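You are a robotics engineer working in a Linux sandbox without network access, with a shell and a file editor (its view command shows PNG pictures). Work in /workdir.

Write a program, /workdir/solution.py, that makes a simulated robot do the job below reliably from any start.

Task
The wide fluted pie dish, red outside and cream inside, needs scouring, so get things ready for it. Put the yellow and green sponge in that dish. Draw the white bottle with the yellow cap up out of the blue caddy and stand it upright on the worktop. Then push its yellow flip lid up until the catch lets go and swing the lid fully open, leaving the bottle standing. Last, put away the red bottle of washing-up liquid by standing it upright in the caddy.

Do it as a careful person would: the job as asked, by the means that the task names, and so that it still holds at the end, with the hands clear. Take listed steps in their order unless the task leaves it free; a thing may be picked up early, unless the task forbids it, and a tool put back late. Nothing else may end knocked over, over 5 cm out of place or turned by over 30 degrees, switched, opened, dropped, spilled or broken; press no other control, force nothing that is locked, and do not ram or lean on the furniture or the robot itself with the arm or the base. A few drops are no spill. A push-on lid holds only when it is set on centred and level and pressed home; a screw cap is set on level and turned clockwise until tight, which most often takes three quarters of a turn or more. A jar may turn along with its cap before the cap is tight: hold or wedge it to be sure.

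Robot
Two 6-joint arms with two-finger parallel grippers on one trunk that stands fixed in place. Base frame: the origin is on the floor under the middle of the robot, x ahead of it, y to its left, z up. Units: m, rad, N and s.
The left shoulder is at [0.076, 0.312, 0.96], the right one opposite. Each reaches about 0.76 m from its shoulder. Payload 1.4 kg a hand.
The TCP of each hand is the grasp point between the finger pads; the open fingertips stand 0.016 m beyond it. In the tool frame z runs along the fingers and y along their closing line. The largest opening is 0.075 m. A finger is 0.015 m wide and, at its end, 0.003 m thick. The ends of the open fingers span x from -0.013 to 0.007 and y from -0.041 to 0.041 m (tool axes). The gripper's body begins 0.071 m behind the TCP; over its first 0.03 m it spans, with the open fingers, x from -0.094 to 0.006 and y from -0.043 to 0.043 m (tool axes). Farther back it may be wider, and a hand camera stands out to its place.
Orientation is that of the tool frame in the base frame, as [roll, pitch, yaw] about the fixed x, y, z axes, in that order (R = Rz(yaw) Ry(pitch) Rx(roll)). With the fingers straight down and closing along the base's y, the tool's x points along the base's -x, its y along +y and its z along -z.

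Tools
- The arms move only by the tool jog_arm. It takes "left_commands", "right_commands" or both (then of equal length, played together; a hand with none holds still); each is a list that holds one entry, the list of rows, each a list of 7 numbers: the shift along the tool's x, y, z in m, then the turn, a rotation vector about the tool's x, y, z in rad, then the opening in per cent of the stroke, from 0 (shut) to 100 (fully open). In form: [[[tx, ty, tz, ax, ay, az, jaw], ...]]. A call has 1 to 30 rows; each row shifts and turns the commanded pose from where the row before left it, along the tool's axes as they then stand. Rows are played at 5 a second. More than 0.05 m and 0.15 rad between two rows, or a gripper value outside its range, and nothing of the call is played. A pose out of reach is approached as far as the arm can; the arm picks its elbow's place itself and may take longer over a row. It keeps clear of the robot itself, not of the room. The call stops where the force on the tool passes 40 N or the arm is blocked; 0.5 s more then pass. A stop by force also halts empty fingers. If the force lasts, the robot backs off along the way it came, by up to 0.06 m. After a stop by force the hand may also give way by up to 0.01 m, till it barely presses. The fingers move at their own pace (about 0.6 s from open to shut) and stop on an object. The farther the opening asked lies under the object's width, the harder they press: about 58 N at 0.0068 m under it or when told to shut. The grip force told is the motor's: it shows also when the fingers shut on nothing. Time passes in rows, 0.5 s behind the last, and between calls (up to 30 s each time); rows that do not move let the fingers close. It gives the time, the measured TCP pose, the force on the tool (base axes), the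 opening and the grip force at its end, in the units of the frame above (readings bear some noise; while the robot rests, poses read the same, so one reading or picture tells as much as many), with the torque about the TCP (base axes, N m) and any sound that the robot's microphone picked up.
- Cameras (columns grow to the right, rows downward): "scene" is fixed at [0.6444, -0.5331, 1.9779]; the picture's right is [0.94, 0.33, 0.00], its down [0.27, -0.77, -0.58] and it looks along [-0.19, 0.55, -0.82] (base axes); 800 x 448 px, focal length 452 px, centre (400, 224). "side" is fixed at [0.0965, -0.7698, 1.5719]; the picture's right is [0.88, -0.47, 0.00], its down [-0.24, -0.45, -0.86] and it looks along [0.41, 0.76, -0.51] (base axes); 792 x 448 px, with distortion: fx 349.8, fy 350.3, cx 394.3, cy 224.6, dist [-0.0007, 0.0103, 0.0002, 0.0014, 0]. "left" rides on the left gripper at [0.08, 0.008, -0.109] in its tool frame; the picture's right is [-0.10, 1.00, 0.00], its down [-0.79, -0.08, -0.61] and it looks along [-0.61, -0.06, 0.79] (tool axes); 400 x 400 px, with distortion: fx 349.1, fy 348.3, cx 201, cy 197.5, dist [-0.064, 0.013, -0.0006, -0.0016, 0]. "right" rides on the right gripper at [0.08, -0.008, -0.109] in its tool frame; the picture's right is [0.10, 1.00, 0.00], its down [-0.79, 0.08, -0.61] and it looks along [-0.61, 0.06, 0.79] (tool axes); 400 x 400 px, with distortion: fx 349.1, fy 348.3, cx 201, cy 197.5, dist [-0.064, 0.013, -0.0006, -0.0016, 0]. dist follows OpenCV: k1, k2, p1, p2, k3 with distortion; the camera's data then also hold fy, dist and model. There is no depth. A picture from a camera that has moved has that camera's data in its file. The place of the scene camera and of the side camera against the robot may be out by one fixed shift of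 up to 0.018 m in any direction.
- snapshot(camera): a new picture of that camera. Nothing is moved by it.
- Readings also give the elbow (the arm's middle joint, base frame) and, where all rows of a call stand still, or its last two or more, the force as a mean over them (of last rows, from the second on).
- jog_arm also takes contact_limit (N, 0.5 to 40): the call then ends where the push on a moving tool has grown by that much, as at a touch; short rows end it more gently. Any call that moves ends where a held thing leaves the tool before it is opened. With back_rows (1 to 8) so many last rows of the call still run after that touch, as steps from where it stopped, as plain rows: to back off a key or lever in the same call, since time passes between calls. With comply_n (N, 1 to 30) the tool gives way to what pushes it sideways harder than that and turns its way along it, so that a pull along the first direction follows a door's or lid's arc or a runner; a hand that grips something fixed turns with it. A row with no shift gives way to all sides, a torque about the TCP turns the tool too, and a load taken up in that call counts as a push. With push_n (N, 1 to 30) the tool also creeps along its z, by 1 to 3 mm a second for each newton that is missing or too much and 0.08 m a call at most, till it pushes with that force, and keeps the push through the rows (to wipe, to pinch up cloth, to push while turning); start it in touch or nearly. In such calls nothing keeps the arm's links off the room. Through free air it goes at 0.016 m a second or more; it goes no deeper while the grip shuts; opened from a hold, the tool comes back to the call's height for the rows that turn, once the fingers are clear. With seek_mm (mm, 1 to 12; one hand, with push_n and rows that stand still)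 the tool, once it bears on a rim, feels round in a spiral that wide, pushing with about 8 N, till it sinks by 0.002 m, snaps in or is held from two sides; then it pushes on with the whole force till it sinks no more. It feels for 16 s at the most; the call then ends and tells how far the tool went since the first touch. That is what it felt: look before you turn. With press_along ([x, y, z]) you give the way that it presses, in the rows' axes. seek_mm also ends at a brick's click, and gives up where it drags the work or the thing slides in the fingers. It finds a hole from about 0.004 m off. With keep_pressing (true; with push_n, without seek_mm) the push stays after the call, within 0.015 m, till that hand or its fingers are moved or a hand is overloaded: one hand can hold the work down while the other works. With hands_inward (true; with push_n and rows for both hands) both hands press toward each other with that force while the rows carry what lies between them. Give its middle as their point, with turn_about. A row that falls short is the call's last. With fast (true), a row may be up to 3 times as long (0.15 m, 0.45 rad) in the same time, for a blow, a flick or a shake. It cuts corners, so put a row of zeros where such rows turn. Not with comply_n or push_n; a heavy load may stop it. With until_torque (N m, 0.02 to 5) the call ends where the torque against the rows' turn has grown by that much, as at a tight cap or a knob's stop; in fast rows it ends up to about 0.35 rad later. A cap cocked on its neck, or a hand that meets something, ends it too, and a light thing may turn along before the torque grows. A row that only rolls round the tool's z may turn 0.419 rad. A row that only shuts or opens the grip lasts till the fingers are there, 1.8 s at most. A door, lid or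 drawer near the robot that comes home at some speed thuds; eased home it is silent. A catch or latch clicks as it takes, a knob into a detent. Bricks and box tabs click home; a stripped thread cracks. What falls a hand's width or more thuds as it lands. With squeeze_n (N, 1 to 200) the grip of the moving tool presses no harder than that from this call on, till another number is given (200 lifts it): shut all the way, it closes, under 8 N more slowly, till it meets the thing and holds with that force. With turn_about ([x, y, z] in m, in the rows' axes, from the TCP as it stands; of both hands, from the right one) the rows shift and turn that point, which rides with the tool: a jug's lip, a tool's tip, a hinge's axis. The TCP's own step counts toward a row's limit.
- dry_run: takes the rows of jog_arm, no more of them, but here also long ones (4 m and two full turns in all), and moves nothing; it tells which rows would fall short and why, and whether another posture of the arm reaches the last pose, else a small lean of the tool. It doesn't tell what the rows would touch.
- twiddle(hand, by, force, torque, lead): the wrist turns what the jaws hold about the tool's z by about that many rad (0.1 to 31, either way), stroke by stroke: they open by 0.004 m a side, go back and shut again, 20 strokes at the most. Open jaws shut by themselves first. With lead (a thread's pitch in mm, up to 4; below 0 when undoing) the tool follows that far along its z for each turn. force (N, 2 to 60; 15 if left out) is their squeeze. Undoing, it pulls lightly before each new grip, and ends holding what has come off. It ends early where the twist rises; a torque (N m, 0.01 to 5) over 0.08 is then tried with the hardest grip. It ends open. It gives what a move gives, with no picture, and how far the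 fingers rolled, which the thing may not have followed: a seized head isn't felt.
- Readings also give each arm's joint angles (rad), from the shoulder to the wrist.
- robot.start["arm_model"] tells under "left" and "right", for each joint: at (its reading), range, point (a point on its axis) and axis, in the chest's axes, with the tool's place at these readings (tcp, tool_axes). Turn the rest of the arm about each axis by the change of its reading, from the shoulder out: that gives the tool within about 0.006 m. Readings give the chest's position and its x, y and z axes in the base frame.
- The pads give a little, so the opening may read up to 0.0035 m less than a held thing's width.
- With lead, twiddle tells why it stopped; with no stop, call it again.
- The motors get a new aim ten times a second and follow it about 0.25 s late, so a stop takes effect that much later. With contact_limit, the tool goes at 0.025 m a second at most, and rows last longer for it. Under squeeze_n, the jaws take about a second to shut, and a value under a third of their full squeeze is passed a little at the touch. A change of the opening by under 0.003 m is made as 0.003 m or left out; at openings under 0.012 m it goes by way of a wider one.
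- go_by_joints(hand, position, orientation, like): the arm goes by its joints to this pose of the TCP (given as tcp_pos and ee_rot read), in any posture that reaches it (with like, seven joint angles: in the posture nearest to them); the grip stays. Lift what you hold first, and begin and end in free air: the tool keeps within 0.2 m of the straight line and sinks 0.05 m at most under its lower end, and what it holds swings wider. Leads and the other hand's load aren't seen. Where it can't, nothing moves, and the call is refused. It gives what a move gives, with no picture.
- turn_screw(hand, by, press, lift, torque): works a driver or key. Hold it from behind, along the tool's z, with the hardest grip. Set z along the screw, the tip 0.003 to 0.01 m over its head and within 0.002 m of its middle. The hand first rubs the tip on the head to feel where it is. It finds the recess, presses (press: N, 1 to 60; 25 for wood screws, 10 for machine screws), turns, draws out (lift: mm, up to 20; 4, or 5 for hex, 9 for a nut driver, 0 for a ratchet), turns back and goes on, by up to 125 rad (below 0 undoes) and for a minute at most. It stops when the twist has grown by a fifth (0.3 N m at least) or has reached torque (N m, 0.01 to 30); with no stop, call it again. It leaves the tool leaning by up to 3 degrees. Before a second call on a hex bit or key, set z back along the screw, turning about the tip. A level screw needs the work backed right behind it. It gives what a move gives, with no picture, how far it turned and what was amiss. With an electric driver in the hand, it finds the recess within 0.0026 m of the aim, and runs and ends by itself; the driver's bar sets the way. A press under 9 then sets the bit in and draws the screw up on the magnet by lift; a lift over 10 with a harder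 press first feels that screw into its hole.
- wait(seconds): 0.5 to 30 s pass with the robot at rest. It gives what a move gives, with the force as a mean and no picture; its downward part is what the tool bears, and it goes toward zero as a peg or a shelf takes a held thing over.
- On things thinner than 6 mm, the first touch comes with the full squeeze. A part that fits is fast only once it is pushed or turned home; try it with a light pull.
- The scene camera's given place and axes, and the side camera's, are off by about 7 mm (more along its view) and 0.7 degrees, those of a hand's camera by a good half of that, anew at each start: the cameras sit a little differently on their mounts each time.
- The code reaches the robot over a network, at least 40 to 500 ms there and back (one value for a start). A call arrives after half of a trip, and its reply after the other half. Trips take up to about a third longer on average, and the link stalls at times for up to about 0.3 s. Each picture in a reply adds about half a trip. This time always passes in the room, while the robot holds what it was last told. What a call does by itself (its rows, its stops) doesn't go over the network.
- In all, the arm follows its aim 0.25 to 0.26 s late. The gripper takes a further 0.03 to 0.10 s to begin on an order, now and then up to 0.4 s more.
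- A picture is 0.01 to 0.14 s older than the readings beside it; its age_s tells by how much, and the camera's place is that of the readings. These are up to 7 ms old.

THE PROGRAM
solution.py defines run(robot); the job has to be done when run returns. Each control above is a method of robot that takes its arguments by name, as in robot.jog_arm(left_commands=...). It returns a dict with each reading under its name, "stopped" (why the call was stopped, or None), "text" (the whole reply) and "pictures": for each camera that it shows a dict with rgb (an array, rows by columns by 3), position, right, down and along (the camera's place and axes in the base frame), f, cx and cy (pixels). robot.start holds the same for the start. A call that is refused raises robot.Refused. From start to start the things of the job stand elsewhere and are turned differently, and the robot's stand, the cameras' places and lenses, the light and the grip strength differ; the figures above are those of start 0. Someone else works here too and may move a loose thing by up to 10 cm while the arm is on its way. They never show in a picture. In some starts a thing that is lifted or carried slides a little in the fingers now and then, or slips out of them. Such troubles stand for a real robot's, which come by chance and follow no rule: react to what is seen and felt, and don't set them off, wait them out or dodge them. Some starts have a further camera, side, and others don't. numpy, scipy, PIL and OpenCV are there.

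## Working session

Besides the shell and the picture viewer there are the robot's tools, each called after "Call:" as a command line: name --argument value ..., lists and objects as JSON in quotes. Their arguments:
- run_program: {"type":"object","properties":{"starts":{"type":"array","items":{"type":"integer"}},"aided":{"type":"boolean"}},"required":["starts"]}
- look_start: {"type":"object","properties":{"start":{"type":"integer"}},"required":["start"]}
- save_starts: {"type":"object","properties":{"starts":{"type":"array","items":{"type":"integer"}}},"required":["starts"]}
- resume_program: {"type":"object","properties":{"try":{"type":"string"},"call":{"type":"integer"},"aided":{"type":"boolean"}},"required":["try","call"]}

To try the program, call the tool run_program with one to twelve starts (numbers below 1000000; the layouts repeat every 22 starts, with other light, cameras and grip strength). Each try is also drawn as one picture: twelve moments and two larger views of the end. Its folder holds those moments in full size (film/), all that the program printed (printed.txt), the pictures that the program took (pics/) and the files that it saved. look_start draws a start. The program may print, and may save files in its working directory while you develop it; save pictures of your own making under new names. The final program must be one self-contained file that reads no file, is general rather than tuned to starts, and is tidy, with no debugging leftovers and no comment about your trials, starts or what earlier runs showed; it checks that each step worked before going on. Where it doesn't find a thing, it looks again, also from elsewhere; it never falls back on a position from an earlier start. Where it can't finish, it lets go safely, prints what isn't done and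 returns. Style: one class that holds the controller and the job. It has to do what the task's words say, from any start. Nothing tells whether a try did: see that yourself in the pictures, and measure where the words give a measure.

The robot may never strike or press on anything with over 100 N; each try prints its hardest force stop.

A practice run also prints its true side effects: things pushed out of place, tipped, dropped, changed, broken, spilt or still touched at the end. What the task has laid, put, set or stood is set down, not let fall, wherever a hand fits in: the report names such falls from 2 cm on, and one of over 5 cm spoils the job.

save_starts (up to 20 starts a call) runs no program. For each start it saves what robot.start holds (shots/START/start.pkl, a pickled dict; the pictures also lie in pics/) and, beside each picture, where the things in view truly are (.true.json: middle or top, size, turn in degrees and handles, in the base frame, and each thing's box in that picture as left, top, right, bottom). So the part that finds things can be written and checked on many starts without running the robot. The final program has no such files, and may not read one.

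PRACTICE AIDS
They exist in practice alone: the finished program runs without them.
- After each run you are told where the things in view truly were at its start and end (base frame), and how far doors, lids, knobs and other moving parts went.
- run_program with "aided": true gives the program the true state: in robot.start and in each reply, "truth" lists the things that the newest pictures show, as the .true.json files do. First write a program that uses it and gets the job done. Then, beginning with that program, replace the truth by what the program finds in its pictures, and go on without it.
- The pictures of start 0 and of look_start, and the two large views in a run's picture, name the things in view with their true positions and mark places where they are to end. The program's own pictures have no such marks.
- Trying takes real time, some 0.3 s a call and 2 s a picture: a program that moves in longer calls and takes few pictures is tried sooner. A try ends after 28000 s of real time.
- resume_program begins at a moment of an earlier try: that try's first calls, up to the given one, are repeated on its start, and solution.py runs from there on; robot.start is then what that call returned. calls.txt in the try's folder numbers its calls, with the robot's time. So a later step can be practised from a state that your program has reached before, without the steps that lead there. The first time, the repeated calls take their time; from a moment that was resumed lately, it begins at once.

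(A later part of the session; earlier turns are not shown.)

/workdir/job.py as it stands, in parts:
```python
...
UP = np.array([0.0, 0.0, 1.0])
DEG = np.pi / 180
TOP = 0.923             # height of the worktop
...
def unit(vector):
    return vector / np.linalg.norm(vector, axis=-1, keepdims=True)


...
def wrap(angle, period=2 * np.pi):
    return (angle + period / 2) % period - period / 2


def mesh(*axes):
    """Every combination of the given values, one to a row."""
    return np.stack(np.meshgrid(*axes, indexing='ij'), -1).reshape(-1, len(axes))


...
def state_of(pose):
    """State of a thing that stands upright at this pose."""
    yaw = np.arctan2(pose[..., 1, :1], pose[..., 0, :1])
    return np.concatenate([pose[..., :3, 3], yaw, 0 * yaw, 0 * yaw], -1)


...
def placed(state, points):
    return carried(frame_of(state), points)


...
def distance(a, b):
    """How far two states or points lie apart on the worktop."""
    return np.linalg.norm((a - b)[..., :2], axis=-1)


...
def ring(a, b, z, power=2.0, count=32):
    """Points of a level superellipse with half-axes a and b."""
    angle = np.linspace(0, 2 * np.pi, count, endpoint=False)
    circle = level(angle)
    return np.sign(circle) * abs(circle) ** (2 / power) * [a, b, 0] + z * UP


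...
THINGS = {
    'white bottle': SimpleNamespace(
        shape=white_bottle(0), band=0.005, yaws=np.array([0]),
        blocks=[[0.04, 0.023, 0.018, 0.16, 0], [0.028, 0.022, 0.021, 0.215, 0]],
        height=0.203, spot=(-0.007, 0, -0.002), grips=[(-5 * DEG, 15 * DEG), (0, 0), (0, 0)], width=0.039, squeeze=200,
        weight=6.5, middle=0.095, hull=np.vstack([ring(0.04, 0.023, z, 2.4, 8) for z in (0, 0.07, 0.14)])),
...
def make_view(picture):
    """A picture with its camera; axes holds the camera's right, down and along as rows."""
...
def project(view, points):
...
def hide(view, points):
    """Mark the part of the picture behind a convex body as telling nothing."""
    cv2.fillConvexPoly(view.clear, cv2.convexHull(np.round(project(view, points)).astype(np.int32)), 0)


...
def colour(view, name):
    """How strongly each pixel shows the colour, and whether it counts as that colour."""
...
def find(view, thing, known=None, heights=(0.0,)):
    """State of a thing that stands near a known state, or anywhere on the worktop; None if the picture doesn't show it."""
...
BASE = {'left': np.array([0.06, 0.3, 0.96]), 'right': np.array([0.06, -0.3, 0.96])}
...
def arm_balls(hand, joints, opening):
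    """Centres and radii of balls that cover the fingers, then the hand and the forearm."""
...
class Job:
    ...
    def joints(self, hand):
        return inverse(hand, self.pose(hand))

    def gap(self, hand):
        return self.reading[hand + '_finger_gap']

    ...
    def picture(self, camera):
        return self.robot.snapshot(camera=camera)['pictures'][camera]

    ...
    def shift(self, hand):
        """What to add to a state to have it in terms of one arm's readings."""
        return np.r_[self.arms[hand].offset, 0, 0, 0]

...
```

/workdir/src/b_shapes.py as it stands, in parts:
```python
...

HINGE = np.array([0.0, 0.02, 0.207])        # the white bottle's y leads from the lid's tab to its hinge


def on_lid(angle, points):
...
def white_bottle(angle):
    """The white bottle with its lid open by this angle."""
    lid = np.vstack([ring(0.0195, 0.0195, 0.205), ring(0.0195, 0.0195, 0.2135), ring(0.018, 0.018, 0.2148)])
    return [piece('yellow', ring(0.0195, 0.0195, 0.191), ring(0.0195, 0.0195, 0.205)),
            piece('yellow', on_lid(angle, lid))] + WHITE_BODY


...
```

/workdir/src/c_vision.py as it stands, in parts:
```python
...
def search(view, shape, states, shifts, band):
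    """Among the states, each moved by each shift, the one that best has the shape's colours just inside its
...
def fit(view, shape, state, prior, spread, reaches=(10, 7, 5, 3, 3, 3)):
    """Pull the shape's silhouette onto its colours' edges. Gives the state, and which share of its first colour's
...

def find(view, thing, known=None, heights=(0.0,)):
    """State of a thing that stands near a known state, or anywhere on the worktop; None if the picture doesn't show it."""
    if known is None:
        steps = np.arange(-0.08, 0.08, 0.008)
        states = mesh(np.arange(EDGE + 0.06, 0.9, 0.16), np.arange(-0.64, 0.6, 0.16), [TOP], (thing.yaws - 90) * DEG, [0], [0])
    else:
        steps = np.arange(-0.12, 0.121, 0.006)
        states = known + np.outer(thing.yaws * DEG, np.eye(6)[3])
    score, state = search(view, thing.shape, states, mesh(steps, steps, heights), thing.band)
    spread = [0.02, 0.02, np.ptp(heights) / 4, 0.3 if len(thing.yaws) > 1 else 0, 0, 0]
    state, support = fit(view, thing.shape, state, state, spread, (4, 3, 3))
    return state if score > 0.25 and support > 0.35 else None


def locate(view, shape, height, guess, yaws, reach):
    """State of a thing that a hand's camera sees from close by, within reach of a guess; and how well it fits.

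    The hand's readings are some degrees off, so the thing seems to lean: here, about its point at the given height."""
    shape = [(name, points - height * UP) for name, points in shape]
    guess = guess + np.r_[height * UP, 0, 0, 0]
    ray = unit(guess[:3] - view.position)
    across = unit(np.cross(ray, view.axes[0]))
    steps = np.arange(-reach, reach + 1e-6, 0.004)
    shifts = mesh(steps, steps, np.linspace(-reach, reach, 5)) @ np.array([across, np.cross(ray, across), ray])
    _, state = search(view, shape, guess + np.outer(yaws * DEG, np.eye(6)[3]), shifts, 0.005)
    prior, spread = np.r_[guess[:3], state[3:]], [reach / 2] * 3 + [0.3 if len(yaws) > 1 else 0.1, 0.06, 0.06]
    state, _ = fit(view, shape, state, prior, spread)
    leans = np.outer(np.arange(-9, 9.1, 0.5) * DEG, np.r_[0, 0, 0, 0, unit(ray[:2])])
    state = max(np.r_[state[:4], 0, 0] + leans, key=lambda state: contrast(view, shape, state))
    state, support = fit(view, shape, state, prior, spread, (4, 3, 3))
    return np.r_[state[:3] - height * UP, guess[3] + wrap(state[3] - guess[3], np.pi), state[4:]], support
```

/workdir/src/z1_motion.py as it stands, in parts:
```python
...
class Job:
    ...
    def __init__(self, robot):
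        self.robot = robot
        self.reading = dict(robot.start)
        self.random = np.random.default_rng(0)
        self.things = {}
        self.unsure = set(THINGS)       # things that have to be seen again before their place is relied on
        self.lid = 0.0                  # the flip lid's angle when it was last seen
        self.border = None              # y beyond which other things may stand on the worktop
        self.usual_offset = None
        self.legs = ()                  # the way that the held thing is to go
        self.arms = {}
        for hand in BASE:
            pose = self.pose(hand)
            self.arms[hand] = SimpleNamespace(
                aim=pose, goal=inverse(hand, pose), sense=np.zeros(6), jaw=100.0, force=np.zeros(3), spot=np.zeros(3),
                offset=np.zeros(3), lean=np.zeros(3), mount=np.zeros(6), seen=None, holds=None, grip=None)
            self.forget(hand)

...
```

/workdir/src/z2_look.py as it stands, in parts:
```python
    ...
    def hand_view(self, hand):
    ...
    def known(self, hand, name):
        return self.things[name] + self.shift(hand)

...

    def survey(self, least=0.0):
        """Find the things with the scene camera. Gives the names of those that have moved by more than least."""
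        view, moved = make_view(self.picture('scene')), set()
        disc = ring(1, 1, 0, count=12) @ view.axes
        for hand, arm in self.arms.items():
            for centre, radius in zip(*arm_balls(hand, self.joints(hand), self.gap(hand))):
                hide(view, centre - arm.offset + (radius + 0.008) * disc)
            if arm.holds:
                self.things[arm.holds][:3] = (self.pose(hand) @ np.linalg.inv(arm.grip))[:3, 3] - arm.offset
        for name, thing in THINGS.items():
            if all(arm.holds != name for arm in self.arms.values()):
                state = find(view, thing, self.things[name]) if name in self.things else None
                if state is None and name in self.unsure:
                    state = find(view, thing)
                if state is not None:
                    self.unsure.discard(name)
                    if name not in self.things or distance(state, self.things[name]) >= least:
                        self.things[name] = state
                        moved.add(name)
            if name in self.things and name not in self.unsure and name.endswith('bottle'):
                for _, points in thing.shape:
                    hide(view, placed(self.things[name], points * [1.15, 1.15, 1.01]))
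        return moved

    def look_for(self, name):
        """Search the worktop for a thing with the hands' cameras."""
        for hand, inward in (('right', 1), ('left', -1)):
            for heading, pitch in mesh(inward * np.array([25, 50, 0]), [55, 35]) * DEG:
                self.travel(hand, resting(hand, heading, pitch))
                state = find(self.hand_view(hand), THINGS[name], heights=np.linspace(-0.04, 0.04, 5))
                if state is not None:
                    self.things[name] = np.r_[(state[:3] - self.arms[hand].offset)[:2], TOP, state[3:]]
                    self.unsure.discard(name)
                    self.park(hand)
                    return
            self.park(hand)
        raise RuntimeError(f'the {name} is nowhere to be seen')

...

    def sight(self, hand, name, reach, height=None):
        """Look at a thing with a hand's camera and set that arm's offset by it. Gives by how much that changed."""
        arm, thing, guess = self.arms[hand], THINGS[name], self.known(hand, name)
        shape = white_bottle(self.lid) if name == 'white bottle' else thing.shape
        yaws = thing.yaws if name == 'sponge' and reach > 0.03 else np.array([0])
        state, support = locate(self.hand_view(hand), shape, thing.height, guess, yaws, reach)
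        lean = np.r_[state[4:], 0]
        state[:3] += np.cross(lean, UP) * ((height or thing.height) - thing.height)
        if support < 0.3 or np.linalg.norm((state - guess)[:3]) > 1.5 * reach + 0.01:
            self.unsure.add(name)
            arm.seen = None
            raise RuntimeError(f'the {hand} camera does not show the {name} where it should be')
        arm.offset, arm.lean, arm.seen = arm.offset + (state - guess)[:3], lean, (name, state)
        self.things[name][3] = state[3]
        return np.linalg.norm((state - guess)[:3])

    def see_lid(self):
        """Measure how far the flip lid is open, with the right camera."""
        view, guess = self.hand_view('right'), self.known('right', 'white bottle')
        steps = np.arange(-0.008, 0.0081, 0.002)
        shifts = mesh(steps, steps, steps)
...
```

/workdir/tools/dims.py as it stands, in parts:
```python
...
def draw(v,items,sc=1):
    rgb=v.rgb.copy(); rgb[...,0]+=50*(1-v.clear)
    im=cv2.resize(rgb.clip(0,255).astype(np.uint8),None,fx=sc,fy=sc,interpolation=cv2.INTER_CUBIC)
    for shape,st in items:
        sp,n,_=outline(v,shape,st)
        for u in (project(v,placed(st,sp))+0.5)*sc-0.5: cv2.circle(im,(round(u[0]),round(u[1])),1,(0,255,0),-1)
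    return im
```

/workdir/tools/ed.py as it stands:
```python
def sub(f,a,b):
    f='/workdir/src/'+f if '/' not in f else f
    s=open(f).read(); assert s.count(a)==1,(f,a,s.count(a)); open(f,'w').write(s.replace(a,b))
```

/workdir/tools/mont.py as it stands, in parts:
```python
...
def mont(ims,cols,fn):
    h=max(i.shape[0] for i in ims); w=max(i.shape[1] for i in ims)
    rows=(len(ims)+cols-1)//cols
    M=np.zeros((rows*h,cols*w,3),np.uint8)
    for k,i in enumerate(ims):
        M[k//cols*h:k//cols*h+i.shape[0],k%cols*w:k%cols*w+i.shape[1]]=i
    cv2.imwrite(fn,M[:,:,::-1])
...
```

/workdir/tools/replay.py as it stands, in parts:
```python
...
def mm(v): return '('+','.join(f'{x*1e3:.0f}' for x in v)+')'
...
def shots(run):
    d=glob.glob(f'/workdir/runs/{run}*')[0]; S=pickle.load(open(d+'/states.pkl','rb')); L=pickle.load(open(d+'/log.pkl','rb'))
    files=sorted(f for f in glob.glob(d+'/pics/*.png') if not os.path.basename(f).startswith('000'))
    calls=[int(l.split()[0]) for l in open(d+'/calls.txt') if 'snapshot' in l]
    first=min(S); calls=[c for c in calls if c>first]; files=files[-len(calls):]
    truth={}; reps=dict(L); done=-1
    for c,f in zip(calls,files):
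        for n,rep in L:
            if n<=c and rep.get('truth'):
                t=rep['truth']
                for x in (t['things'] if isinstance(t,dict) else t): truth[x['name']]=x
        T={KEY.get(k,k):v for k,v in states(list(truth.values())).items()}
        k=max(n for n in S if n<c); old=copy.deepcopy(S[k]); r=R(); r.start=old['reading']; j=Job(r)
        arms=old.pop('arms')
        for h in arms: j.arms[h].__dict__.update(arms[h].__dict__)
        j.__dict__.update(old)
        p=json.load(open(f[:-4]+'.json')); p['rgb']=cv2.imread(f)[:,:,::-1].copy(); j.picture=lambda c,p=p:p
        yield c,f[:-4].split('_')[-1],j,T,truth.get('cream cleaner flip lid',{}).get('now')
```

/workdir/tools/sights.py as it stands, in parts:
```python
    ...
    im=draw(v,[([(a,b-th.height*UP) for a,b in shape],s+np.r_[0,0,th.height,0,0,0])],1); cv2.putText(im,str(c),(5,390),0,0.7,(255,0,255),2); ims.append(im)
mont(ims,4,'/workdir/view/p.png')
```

```bash
cd /workdir && cat runs/019_start1/printed.txt | cut -c1-200 | head -30
```

```text
[67] 140.2 R line p=(369,-10,1181) hp=37,0 e=(-0,-1,-2) 0.2d aim=(-0,-1,7) w=0.0 gap=0.0
[68] 141.6 R line p=(403,6,1183) hp=37,-0 e=(0,1,1) 0.3d aim=(2,-0,5) w=0.0 gap=0.0
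[69] 143.4 R line p=(403,5,1165) hp=37,-0 e=(-0,-0,1) 0.3d aim=(2,0,-4) w=0.0 gap=0.0
pre 4 4 dt=1.5 (402,5,1160) err (1,-0,-44) [-0.0009  0.0249  0.0202  0.0943 -0.0035 -0.0147] [0.2, -0.2, 3.2] None
A1row 5.0 1 dt=0.8 (402,6,1160) err (1,-1,-55) [-0.0022  0.0297  0.0263  0.1188 -0.0023 -0.0209] [1.2, -0.1, 5.6] None
A1row 5.7 1 dt=0.8 (402,5,1160) err (-0,-1,-63) [ 0.      0.0333  0.0298  0.1379 -0.0044 -0.0239] [-0.1, -0.1, 7.3] None
A1row 6.4 1 dt=0.8 (402,6,1159) err (-1,-2,-70) [-0.      0.0374  0.0344  0.1534 -0.0064 -0.0268] [-0.9, -0.2, 5.9] None
A1row 7.1000000000000005 1 dt=0.8 (402,6,1159) err (-2,-3,-78) [-0.0012  0.0412  0.0392  0.1689 -0.0032 -0.0297] [-0.1, -0.5, 6.3] None
A1row 7.800000000000001 1 dt=0.8 (402,5,1158) err (-3,-3,-85) [ 0.      0.0451  0.043   0.1865 -0.0044 -0.0326] [0.3, 0.1, 6.9] None
A1row 8.5 1 dt=0.8 (401,6,1158) err (-4,-5,-93) [-0.0025  0.0488  0.0467  0.2032 -0.0039 -0.0356] [0.4, 0.2, 7.4] None
A1row 9.200000000000001 1 dt=0.8 (401,6,1157) err (-5,-6,-100) [-0.003   0.0521  0.0509  0.219  -0.0034 -0.0385] [0.5, -1.1, 8.5] None
A1row 9.900000000000002 1 dt=0.9 (401,6,1156) err (-7,-7,-107) [-0.0034  0.0572  0.057   0.2299 -0.003  -0.0413] [1.8, 0.1, 9.5] None
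  !!stopped 79 stopped in row 1 (right hand): the arm was blocked; the commanded pose is now the measured one
A1row 10.600000000000001 1 dt=1.3 (402,6,1168) err (0,0,0) [0. 0. 0. 0. 0. 0.] [0.2, 1.2, 1.1] stopped in row 1 (right hand): the arm was blocked; the commanded pose is now the measured one
pre 4 5 dt=1.6 (402,5,1160) err (1,0,-43) [ 0.0005  0.0238  0.0206  0.093  -0.0029 -0.0147] [-0.9, 0.3, 4.2] None
Bstill 4 12 dt=3.0 (402,5,1160) err (1,0,-43) [ 0.0005  0.0238  0.0206  0.093  -0.0029 -0.0147] [0.1, -0.7, 4.9] None
Bstill 5 12 dt=3.0 (402,5,1160) err (0,-1,-54) [ 0.0002  0.0294  0.0273  0.1161 -0.0046 -0.0208] [0.3, 0.4, 5.3] None
Bstill 6 12 dt=3.0 (402,5,1159) err (-0,-1,-66) [-0.0007  0.0364  0.0322  0.1406 -0.0028 -0.0251] [0.8, 0.7, 8.0] None
Bstill 7 12 dt=3.0 (402,6,1158) err (-2,-3,-76) [-0.0011  0.0407  0.0398  0.1621 -0.0054 -0.0292] [1.5, 0.5, 6.7] None
Bstill 8 12 dt=3.0 (402,6,1157) err (-3,-4,-87) [-0.001   0.0468  0.0457  0.1825 -0.0055 -0.0333] [1.6, 0.0, 9.4] None
Bstill 9 12 dt=3.0 (402,6,1156) err (-5,-5,-97) [-0.0017  0.0523  0.0524  0.2038 -0.0047 -0.0374] [0.4, 1.2, 9.2] None
  !!stopped 87 stopped in row 12 (right hand): the arm was blocked; the commanded pose is now the measured one
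Bstill 10 12 dt=3.6 (402,6,1169) err (0,0,0) [0. 0. 0. 0. 0. 0.] [0.0, 0.9, 0.5] stopped in row 12 (right hand): the arm was blocked; the commanded pose is now the measured one
pre 2 3 dt=1.2 (401,6,1161) err (2,-0,-21) [-0.0042  0.0142  0.0106  0.0379  0.0007 -0.0122] [1.0, 0.3, 4.3] None
  !!stopped 89 stopped in row 28 (right hand): the arm was blocked; the commanded pose is now the measured one
Cramp 13.0 28 dt=6.7 (403,6,1163) err (0,0,0) [0. 0. 0. 0. 0. 0.] [-0.8, 0.2, 0.3] stopped in row 28 (right hand): the arm was blocked; the commanded pose is now the measured one
pre 1 2 dt=1.0 (403,6,1162) err (0,0,-10) [ 0.0009  0.0036  0.0081  0.0165 -0.0034 -0.004 ] [1.4, 1.4, 2.6] None
Dpush 1 20 dt=4.6 (398,2,1159) err (6,4,-7) [-0.     -0.0317 -0.1276  0.3415 -0.0026 -0.0052] [0.2, 0.7, 7.7] None
ce: [0.96, 1.45, 7.11]
right_moment: [-0.06, 0.0, -0.02]
```

```bash
cd /workdir && export OMP_NUM_THREADS=1 && cat tools/dims.py && cat > tools/held.py <<'E'
from replay import *
ims=[]
for run in sys.argv[1:]:
  for c,cam,j,T,lid in shots(run):
    hs=[h for h in BASE if j.arms[h].holds]
    if cam!='scene' or not hs: continue
    h=hs[0]; arm=j.arms[h]; n=arm.holds; view=make_view(j.picture('scene'))
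    disc = ring(1, 1, 0, count=12) @ view.axes
    for hand, a in j.arms.items():
        for centre, radius in zip(*arm_balls(hand, j.joints(hand), j.gap(hand))): hide(view, centre - a.offset + (radius + 0.008) * disc)
    pose=j.pose(h)@np.linalg.inv(arm.grip); ex=state_of(pose)-j.shift(h); ex[4:]=np.cross(UP,pose[:3,2])[:2]
    s=find(view,THINGS[n],ex); site='caddy' if n!='sponge' else 'dish'
    print(run,c,n,'expected-true',mm((ex-T[n])[:3]),'found-true',mm((s-T[n])[:3]) if s is not None else None,'site-true',mm((j.things[site]-T[site])[:2]),'dist',mm([distance(T[n],T[site])]))
    im=draw(view,[(THINGS[n].shape,x) for x in (ex,s) if x is not None],3); u,v=(project(view,ex[None,:3]+0.05*UP)[0]*3).astype(int)
    im=np.pad(im,((150,150),(150,150),(0,0)))[v:v+300,u:u+300].copy(); cv2.putText(im,f'{run} {c}',(5,20),0,0.6,(255,0,255),2); ims.append(im)
mont(ims,6,'/workdir/view/p.png')
E
python3 tools/held.py 017 018_start1 018_start2
```

```text
import sys,pickle,json,time,glob; sys.path[:0]=['/workdir/tools','/workdir']
from job import *; from mont import mont
np.set_printoptions(precision=4,suppress=True,linewidth=200)
NAMES=dict(dish='pie dish',caddy='carry caddy',white='cream cleaner',red='washing-up liquid')
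def states(things):
    d={x['name']:x for x in things}; T={}
    for k,n in NAMES.items():
        if n in d: x=d[n]; T[k]=np.array([*x['centre'][:2],x['foot_top_z'][0],np.radians(x['yaw']),0,0])
    if 'sponge' in d:
        c=np.array(d['sponge']['corners']); e=[c[1]-c[0],c[2]-c[1]]; e=max(e,key=lambda v:np.hypot(v[0],v[1]))
        T['sponge']=np.array([*d['sponge']['centre'][:2],d['sponge']['centre'][2]-0.016,np.arctan2(e[1],e[0]),0,0])
    return T
def load(i):
    s=pickle.load(open(f'/workdir/shots/{i}/start.pkl','rb')); T={}
    for f in glob.glob(f'/workdir/shots/{i}/pics/*.true.json'): T.update(states(json.load(open(f))['things']))
    return s,T
def draw(v,items,sc=1):
    rgb=v.rgb.copy(); rgb[...,0]+=50*(1-v.clear)
    im=cv2.resize(rgb.clip(0,255).astype(np.uint8),None,fx=sc,fy=sc,interpolation=cv2.INTER_CUBIC)
    for shape,st in items:
        sp,n,_=outline(v,shape,st)
        for u in (project(v,placed(st,sp))+0.5)*sc-0.5: cv2.circle(im,(round(u[0]),round(u[1])),1,(0,255,0),-1)
    return im
018_start1 24 sponge expected-true (6,24,7) found-true None site-true (17,23) dist (269)
018_start1 26 sponge expected-true (10,43,20) found-true (2,42,20) site-true (17,23) dist (49)
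018_start1 44 white bottle expected-true (14,19,6) found-true None site-true (11,21) dist (108)
018_start1 46 white bottle expected-true (11,15,10) found-true (52,35,10) site-true (11,21) dist (321)
018_start1 185 red bottle expected-true (12,16,-0) found-true (11,18,-0) site-true (11,21) dist (509)
018_start1 187 red bottle expected-true (19,21,-2) found-true (18,29,-2) site-true (11,21) dist (131)
018_start2 18 red bottle expected-true (2,-63,2) found-true (2,-61,2) site-true (3,-37) dist (472)
018_start2 20 red bottle expected-true (1,-65,1) found-true (4,-60,1) site-true (3,-37) dist (489)
018_start2 38 sponge expected-true (-0,-56,1) found-true (1,-52,1) site-true (14,-60) dist (265)
018_start2 40 sponge expected-true (11,-64,-1) found-true (10,-60,-1) site-true (14,-60) dist (17)
018_start2 59 white bottle expected-true (1,-47,2) found-true (5,-54,2) site-true (3,-37) dist (107)
018_start2 61 white bottle expected-true (-5,-43,9) found-true None site-true (3,-37) dist (345)
018_start2 113 red bottle expected-true (6,-67,3) found-true (6,-60,3) site-true (3,-37) dist (491)
018_start2 115 red bottle expected-true (27,-63,13) found-true (19,-31,13) site-true (3,-37) dist (121)
```

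View /workdir/view/p.png

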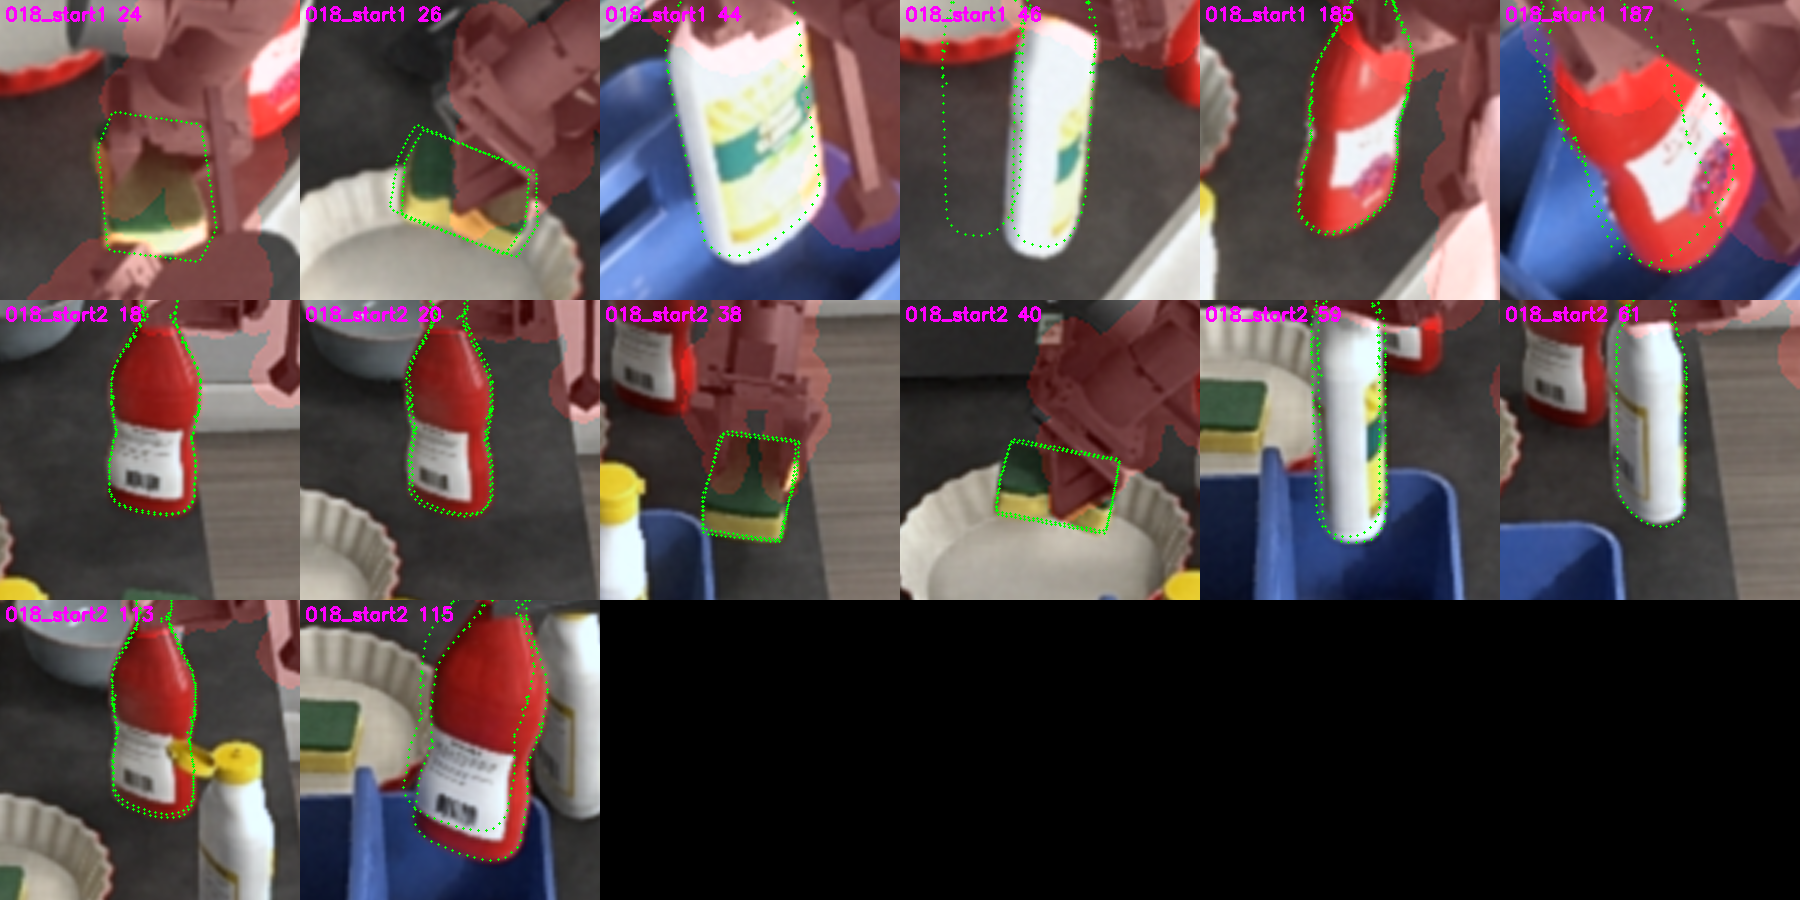

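```bash
cd /workdir && cp -r src src_v18 && python3 - <<'E'
import sys; sys.path.insert(0,'tools')
from ed import sub
# ---- vision: coarse search split off
sub('c_vision.py','''def locate(view, shape, height, guess, yaws, reach):
    """State of a thing that a hand's camera sees from close by, within reach of a guess; and how well it fits.

    The hand's readings are some degrees off, so the thing seems to lean: here, about its point at the given height."""
    shape = [(name, points - height * UP) for name, points in shape]
    guess = guess + np.r_[height * UP, 0, 0, 0]
    ray = unit(guess[:3] - view.position)
    across = unit(np.cross(ray, view.axes[0]))
    steps = np.arange(-reach, reach + 1e-6, 0.004)
    shifts = mesh(steps, steps, np.linspace(-reach, reach, 5)) @ np.array([across, np.cross(ray, across), ray])
    _, state = search(view, shape, guess + np.outer(yaws * DEG, np.eye(6)[3]), shifts, 0.005)
''','''def raised(shape, height):
    """The shape with its origin moved up to this height."""
    return [(name, points - height * UP) for name, points in shape]


def locate(view, shapes, height, guess, yaws, reach):
    """State of a thing that a hand's camera sees from close by, within reach of a guess, and in any of these shapes;
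    and how well it fits.

    The hand's readings are some degrees off, so the thing seems to lean: here, about its point at the given height."""
    shapes = [raised(shape, height) for shape in shapes]
    guess = guess + np.r_[height * UP, 0, 0, 0]
    ray = unit(guess[:3] - view.position)
    across = unit(np.cross(ray, view.axes[0]))
    steps = np.arange(-reach, reach + 1e-6, 0.004)
    shifts = mesh(steps, steps, np.linspace(-reach, reach, 5)) @ np.array([across, np.cross(ray, across), ray])
    states = guess + np.outer(yaws * DEG, np.eye(6)[3])
    _, state, shape = max(((*search(view, shape, states, shifts, 0.005), shape) for shape in shapes), key=lambda found: found[0])
''')
sub('c_vision.py','''guess[3] + wrap(state[3] - guess[3], np.pi), state[4:]], support
''','''guess[3] + wrap(state[3] - guess[3], np.pi), state[4:]], support


def lid_angle(view, state):
    """How far the flip lid is open on the white bottle, for the state that locate has given."""
    height, steps = THINGS['white bottle'].height, np.arange(-0.006, 0.0061, 0.002)
    states, shifts = state[None] + np.r_[height * UP, 0, 0, 0], mesh(steps, steps, steps)
    return max(LID_ANGLES, key=lambda angle: search(view, raised(white_bottle(angle)[:2], height), states, shifts, 0.002)[0])
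''')
sub('c_vision.py','''def find(view, thing, known=None, heights=(0.0,)):''','''def find(view, thing, shape, known=None, heights=(0.0,)):''')
sub('c_vision.py','''search(view, thing.shape, states, mesh(steps, steps, heights), thing.band)''','''search(view, shape, states, mesh(steps, steps, heights), thing.band)''')
sub('c_vision.py','''fit(view, thing.shape, state, state, spread, (4, 3, 3))''','''fit(view, shape, state, state, spread, (4, 3, 3))''')
sub('b_shapes.py','''lid's tab to its hinge
''','''lid's tab to its hinge
LID_ANGLES = np.arange(0, 151, 10) * DEG
''')
# ---- look
s=open('src/z2_look.py').read()
a=s.index('    def survey('); b=s.index('    def look_for(')
s=s[:a]+'''    def shape(self, name):
        return white_bottle(self.lid) if name == 'white bottle' else THINGS[name].shape

    def survey(self, least=0.0):
        """Find the things with the scene camera. Gives the names of those that have moved by more than least."""
        view, moved = make_view(self.picture('scene')), set()
        disc = ring(1, 1, 0, count=12) @ view.axes
        for hand, arm in self.arms.items():
            for centre, radius in zip(*arm_balls(hand, self.joints(hand), self.gap(hand))):
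                hide(view, centre - arm.offset + (radius + 0.008) * disc)
        held = {arm.holds: hand for hand, arm in self.arms.items()}
        for name, thing in THINGS.items():
            shape = self.shape(name)
            if name in held:
                state, off = self.follow(held[name], view)
                if off > 0.4 * least:
                    moved.add(name)
            else:
                state = find(view, thing, shape, self.things[name]) if name in self.things else None
                if state is None and name in self.unsure:
                    state = find(view, thing, shape)
                if state is not None:
                    self.unsure.discard(name)
                    if name not in self.things or distance(state, self.things[name]) >= least:
                        self.things[name] = state
                        moved.add(name)
            if state is not None and name.endswith('bottle'):
                for _, points in shape:
                    hide(view, placed(state, points * [1.15, 1.15, 1.01]))
        return moved

    def follow(self, hand, view):
        """Keep track of the held thing. Gives its state, and how far off that the scene camera showed it.

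        Only the red bottle shows well enough in the hand to correct the arm's offset by it."""
        arm, name = self.arms[hand], self.arms[hand].holds
        pose = self.pose(hand) @ np.linalg.inv(arm.grip)
        state = np.r_[state_of(pose)[:4], np.cross(UP, pose[:3, 2])[:2]] - self.shift(hand)
        seen = find(view, THINGS[name], self.shape(name), state) if name == 'red bottle' else None
        off = 0.0 if seen is None or distance(seen, state) > 0.05 else distance(seen, state)
        if off:
            arm.offset, state = arm.offset + (state - seen)[:3], np.r_[seen[:3], state[3:]]
        self.things[name] = np.r_[state[:2], TOP, state[3], 0, 0]
        return state, off

'''+s[b:]
s=s.replace("find(self.hand_view(hand), THINGS[name], heights=","find(self.hand_view(hand), THINGS[name], self.shape(name), heights=")
a=s.index('    def sight(')
s=s[:a]+'''    def sight(self, hand, name, reach, height=None):
        """Look at a thing with a hand's camera and set that arm's offset by it. Gives by how much that changed."""
        arm, thing, guess, view = self.arms[hand], THINGS[name], self.known(hand, name), self.hand_view(hand)
        any_lid = name == 'white bottle' and self.lid_pushes > 0
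        shapes = [white_bottle(angle) for angle in LID_ANGLES] if any_lid else [thing.shape]
        yaws = thing.yaws if name == 'sponge' and reach > 0.03 else np.array([0])
        state, support = locate(view, shapes, thing.height, guess, yaws, reach)
        if support < 0.3 or np.linalg.norm((state - guess)[:3]) > 1.5 * reach + 0.01:
            self.unsure.add(name)
            arm.seen = None
            raise RuntimeError(f'the {hand} camera does not show the {name} where it should be')
        if any_lid:
            self.lid = lid_angle(view, state)
        lean = np.r_[state[4:], 0]
        state[:3] += np.cross(lean, UP) * ((height or thing.height) - thing.height)
        arm.offset, arm.lean, arm.seen = arm.offset + (state - guess)[:3], lean, (name, state)
        self.things[name][3] = state[3]
        return np.linalg.norm((state - guess)[:3])

'''
open('src/z2_look.py','w').write(s)
sub('z1_motion.py','''        self.border = None ''','''        self.lid_pushes = 0
        self.border = None ''')
E
cat > tools/lids.py <<'E'
from replay import *
ims=[]
for run in sys.argv[1:]:
  txt=open(glob.glob(f'/workdir/runs/{run}*')[0]+'/printed.txt').read()
  what={int(a) for a in re.findall(r'\[(\d+)\] (?:sight \w white bottle|lid )',txt)}
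  for c,cam,j,T,lid in shots(run):
    if c not in what: continue
    n='white bottle'; v=j.hand_view(cam); g=j.known(cam,n); t=T[n]; g[:3]=t[:3]+[0.01,-0.01,0.015]
    t0=time.time(); s,sup=locate(v,[white_bottle(a) for a in LID_ANGLES],0.203,g,np.array([0]),0.04); t1=time.time(); a=lid_angle(v,s)
    print(run,c,cam,mm((s-t)[:3]),np.degrees(np.r_[wrap(s[3]-t[3],np.pi),s[4:]]).round(1),f'{sup:.2f} lid {a/DEG:.0f} true {lid}  {t1-t0:.1f}s {time.time()-t1:.1f}s',flush=True)
    im=draw(v,[(raised(white_bottle(a),0.203),s+np.r_[0,0,0.203,0,0,0])],1); cv2.putText(im,str(c),(5,390),0,0.7,(255,0,255),2); ims.append(cv2.resize(im,None,fx=0.6,fy=0.6,interpolation=cv2.INTER_AREA))
mont(ims,8,'/workdir/view/p.png')
E
export OMP_NUM_THREADS=1; python3 tools/build.py; python3 tools/lids.py 018_start1 018_start2
```

```text
018_start1 37 left (-1,-3,7) [-1.4  2.1 -0.1] 0.97 lid 0 true -0.0  1.8s 0.1s
018_start1 39 left (-0,-2,7) [-1.7  2.  -0.1] 0.93 lid 0 true -0.0  2.1s 0.1s
018_start1 56 left (-8,1,3) [-2.   0.6 -3.1] 0.58 lid 0 true -0.0  1.6s 0.1s
018_start1 58 left (-8,-0,4) [-2.   0.9 -2.8] 0.66 lid 0 true -0.0  2.1s 0.1s
018_start1 63 right (-11,-1,25) [-1.8  5.2  0.1] 0.79 lid 0 true -0.0  2.2s 0.1s
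018_start1 65 right (-10,1,23) [-1.8  5.   1.3] 0.79 lid 0 true -0.0  2.1s 0.1s
018_start1 67 right (-9,-2,22) [-0.6  5.1  1.2] 1.00 lid 0 true -0.0  2.1s 0.1s
018_start1 81 left (-1,-10,23) [-1.1 -0.3 -0.4] 0.57 lid 30 true 39.8  1.5s 0.1s
018_start1 88 left (-3,-2,18) [ 0.7  1.5 -0.9] 0.39 lid 0 true 39.8  1.7s 0.1s
018_start1 90 left (-1,-3,23) [ 4.8  0.8 -1.2] 0.50 lid 30 true 39.8  2.3s 0.1s
018_start1 92 left (12,-16,41) [7.2 0.7 1.5] 0.62 lid 0 true 39.8  1.8s 0.1s
018_start1 94 left (-7,6,16) [10.5  1.3 -1.5] 0.54 lid 30 true 39.8  2.4s 0.1s
018_start1 99 right (-1,1,43) [9.3 2.8 1.2] 0.78 lid 10 true 39.7  1.7s 0.1s
018_start1 101 right (-0,6,44) [9.2 1.9 0.4] 0.62 lid 0 true 39.7  2.4s 0.1s
018_start1 104 right (10,8,45) [ 9.6 -0.6  0.2] 0.62 lid 10 true 39.7  1.8s 0.1s
018_start1 109 right (-1,5,44) [9.3 1.6 2. ] 0.53 lid 0 true 50.7  2.3s 0.1s
018_start1 111 right (6,4,27) [4.9 2.6 0.2] 0.41 lid 120 true 50.6  2.3s 0.1s
018_start1 116 right (-14,1,23) [3.5 4.3 3.5] 0.54 lid 120 true 51.5  2.4s 0.1s
018_start1 118 right (-10,2,20) [8.9 2.9 1.8] 0.40 lid 50 true 51.5  2.4s 0.1s
018_start1 124 right (-17,0,25) [2.7 4.6 4.8] 0.53 lid 50 true 55.1  2.3s 0.1s
018_start1 126 right (-10,2,20) [8.8 3.  1.8] 0.35 lid 50 true 55.1  2.5s 0.1s
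018_start1 131 right (-18,-1,25) [3.7 4.8 4.7] 0.52 lid 50 true 55.0  2.2s 0.1s
018_start1 133 right (-9,2,19) [9.5 2.9 1. ] 0.41 lid 50 true 55.0  2.5s 0.1s
018_start1 138 right (12,9,43) [ 8.6 -0.3  0.5] 0.67 lid 10 true 55.0  2.2s 0.1s
018_start1 140 right (-10,1,21) [8.  3.2 3. ] 0.51 lid 0 true 55.0  2.2s 0.1s
018_start1 153 left (1,-10,18) [ 8.9  0.8 -0.2] 0.53 lid 50 true 56.3  1.5s 0.1s
018_start1 155 left (-7,4,5) [ 2.6 -1.5 -2.8] 0.54 lid 50 true 56.3  2.0s 0.1s
018_start1 160 right (-8,1,20) [8.3 2.9 2. ] 0.50 lid 0 true 56.3  1.8s 0.1s
018_start1 162 right (2,3,47) [7.7 1.3 0.5] 0.52 lid 10 true 56.2  2.1s 0.2s
018_start1 163 right (-8,-0,20) [5.8 2.9 2.6] 0.56 lid 50 true 56.2  2.2s 0.1s
018_start1 169 right (-2,1,21) [0.3 2.5 4.8] 0.97 lid 140 true 149.4  2.1s 0.1s
018_start2 52 left (4,1,-2) [-0.9  0.4  0.2] 0.94 lid 0 true -0.0  2.4s 0.1s
018_start2 54 left (4,-0,-1) [-0.5  0.4  0.6] 0.96 lid 0 true -0.0  3.3s 0.1s
018_start2 71 left (5,-0,-2) [ 0.6 -0.5 -0.5] 0.61 lid 0 true -0.0  2.0s 0.1s
018_start2 73 left (5,-1,-1) [-0.7  0.   0. ] 0.57 lid 0 true -0.0  2.3s 0.1s
018_start2 78 right (3,0,-7) [-1.3  0.2  0.7] 0.88 lid 0 true -0.0  2.0s 0.1s
018_start2 80 right (4,1,-7) [-1.1 -0.1  3.2] 1.00 lid 0 true -0.0  2.3s 0.1s
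018_start2 82 right (7,1,-6) [-0.8 -0.6  1.8] 1.00 lid 0 true -0.0  2.4s 0.1s
018_start2 90 right (-3,1,-3) [-4.4  1.6  3.2] 0.70 lid 30 true 31.4  2.3s 0.1s
018_start2 91 right (-2,1,-5) [-4.8  1.   2.6] 0.59 lid 30 true 31.4  2.3s 0.1s
018_start2 97 right (5,-1,-6) [ 0.8 -0.6  2.6] 0.94 lid 150 true 150.0  2.1s 0.1s
```

View /workdir/view/p.png

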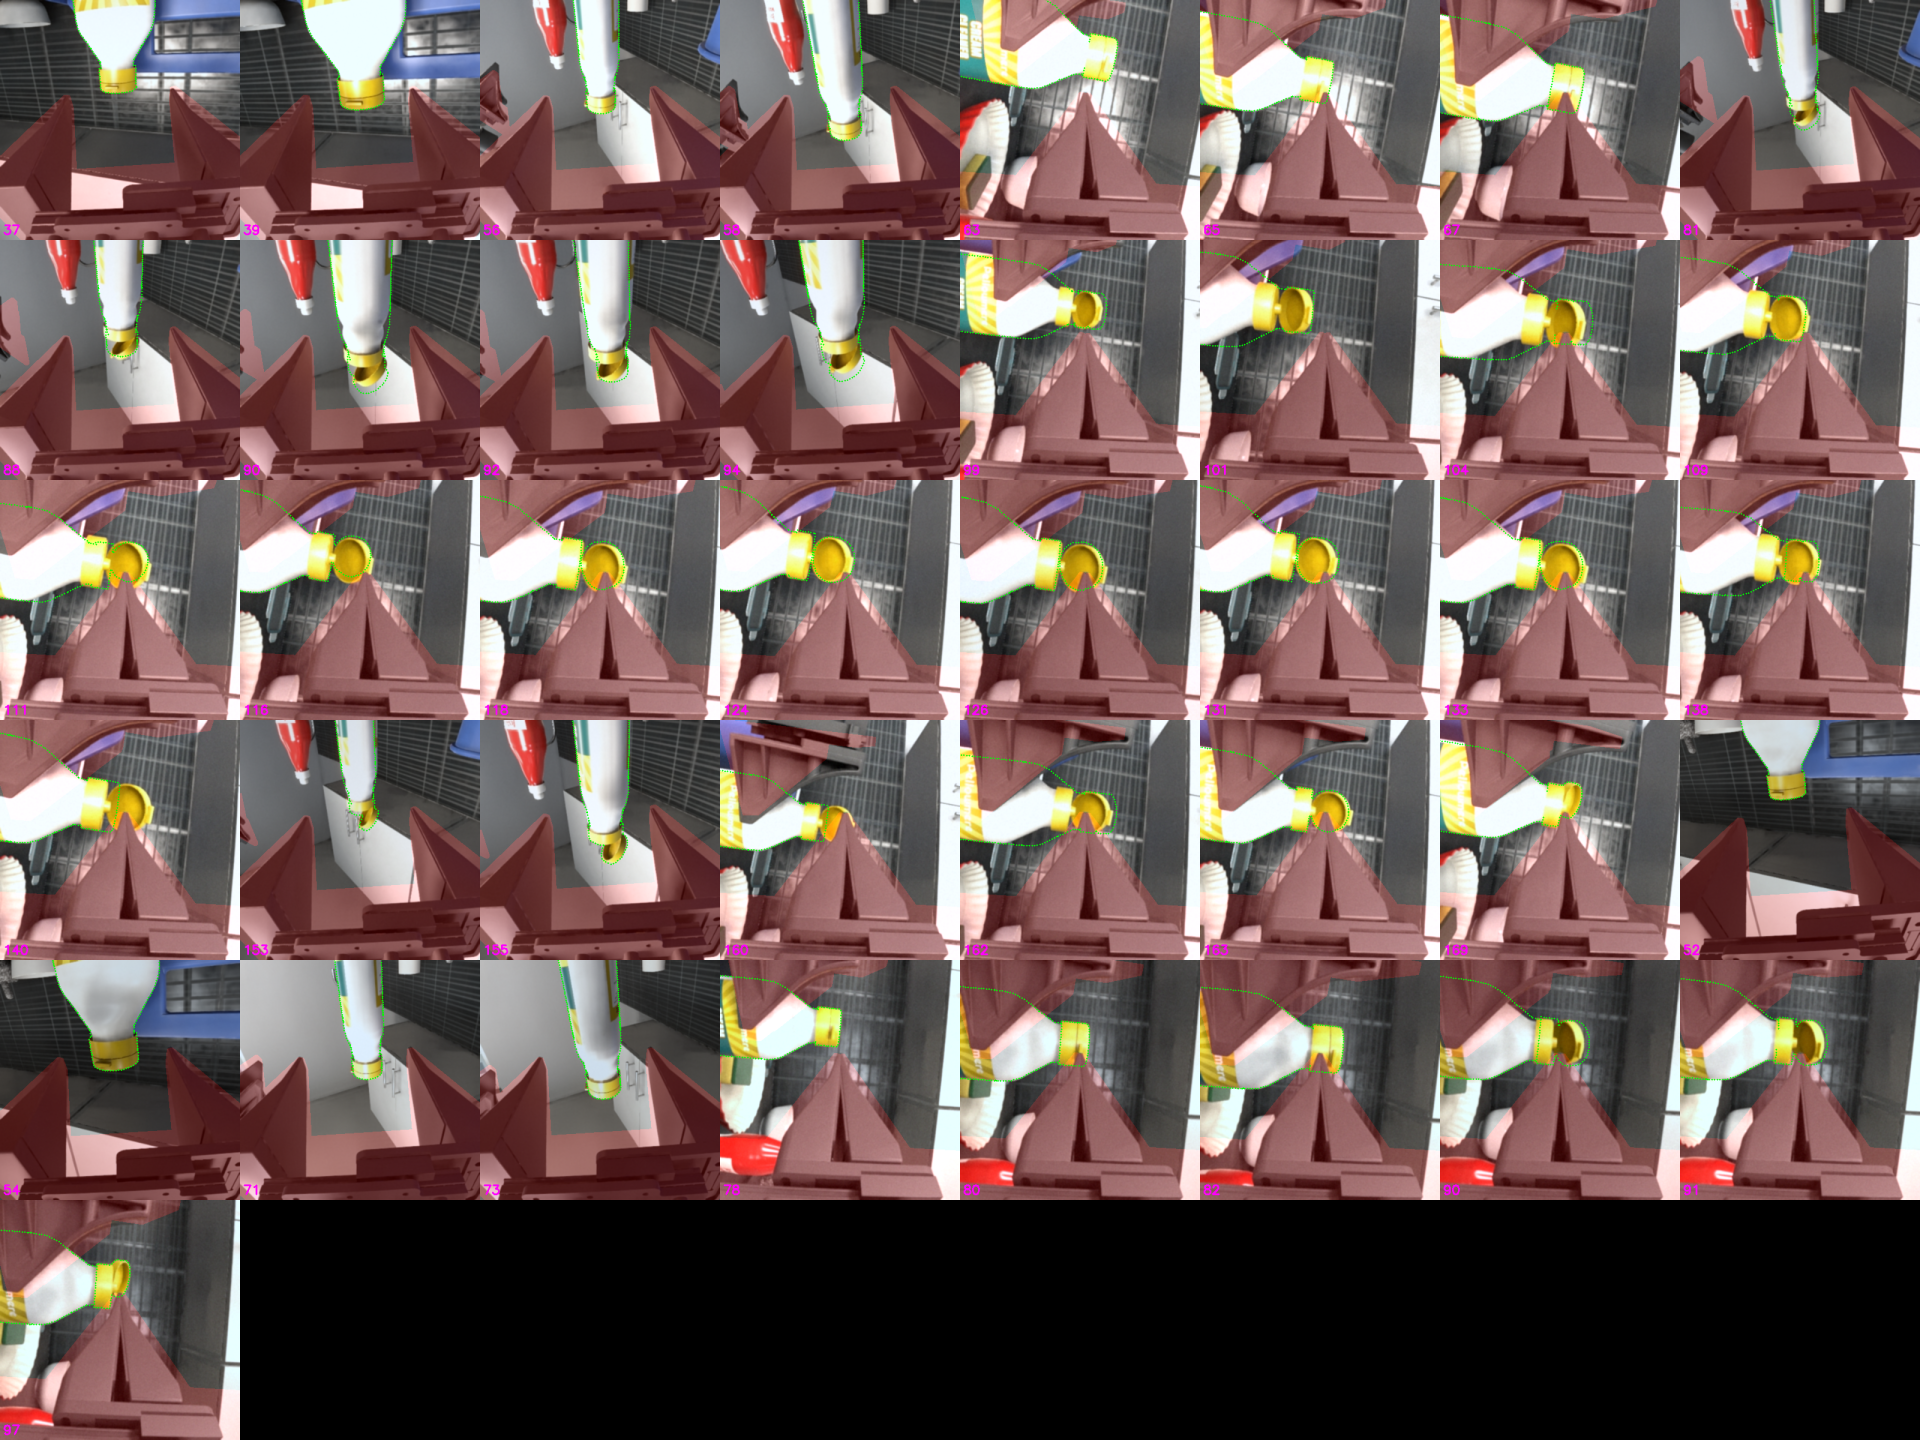

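```bash
cd /workdir && export OMP_NUM_THREADS=1 && cat > tools/lid2.py <<'E'
from replay import *
ims=[]
for run,cs in (('018_start1',(81,99,109,118,153,169)),('018_start2',(90,97))):
  for c,cam,j,T,lid in shots(run):
    if c not in cs: continue
    n='white bottle'; v=j.hand_view(cam); g=T[n].copy(); g[:3]+={('018_start1','right'):[-0.009,-0.001,0.023],('018_start1','left'):[-0.004,0.002,0.003],('018_start2','right'):[0.004,0.001,-0.006]}[run,cam]
    if run=='018_start1': g[4:]=np.radians([5.1,1]) if cam=='right' else np.radians([0.5,-3])
    g[2]+=0.203; sh=raised(white_bottle(np.radians(lid)),0.203)
    u,w=project(v,g[None,:3])[0].astype(int)
    im=draw(v,[(sh,g)],2); m=cv2.resize((colour(v,'yellow')[1]*255).astype(np.uint8),None,fx=2,fy=2)[...,None].repeat(3,2)
    for x in (im,m):
        x=np.pad(x,((200,200),(200,200),(0,0)))[2*w:2*w+400,2*u:2*u+400].copy(); cv2.putText(x,f'{c} {lid}',(5,390),0,0.7,(255,0,255),2); ims.append(x)
mont(ims,4,'/workdir/view/p.png')
E
python3 tools/lid2.py
```

```text
(no output)
```

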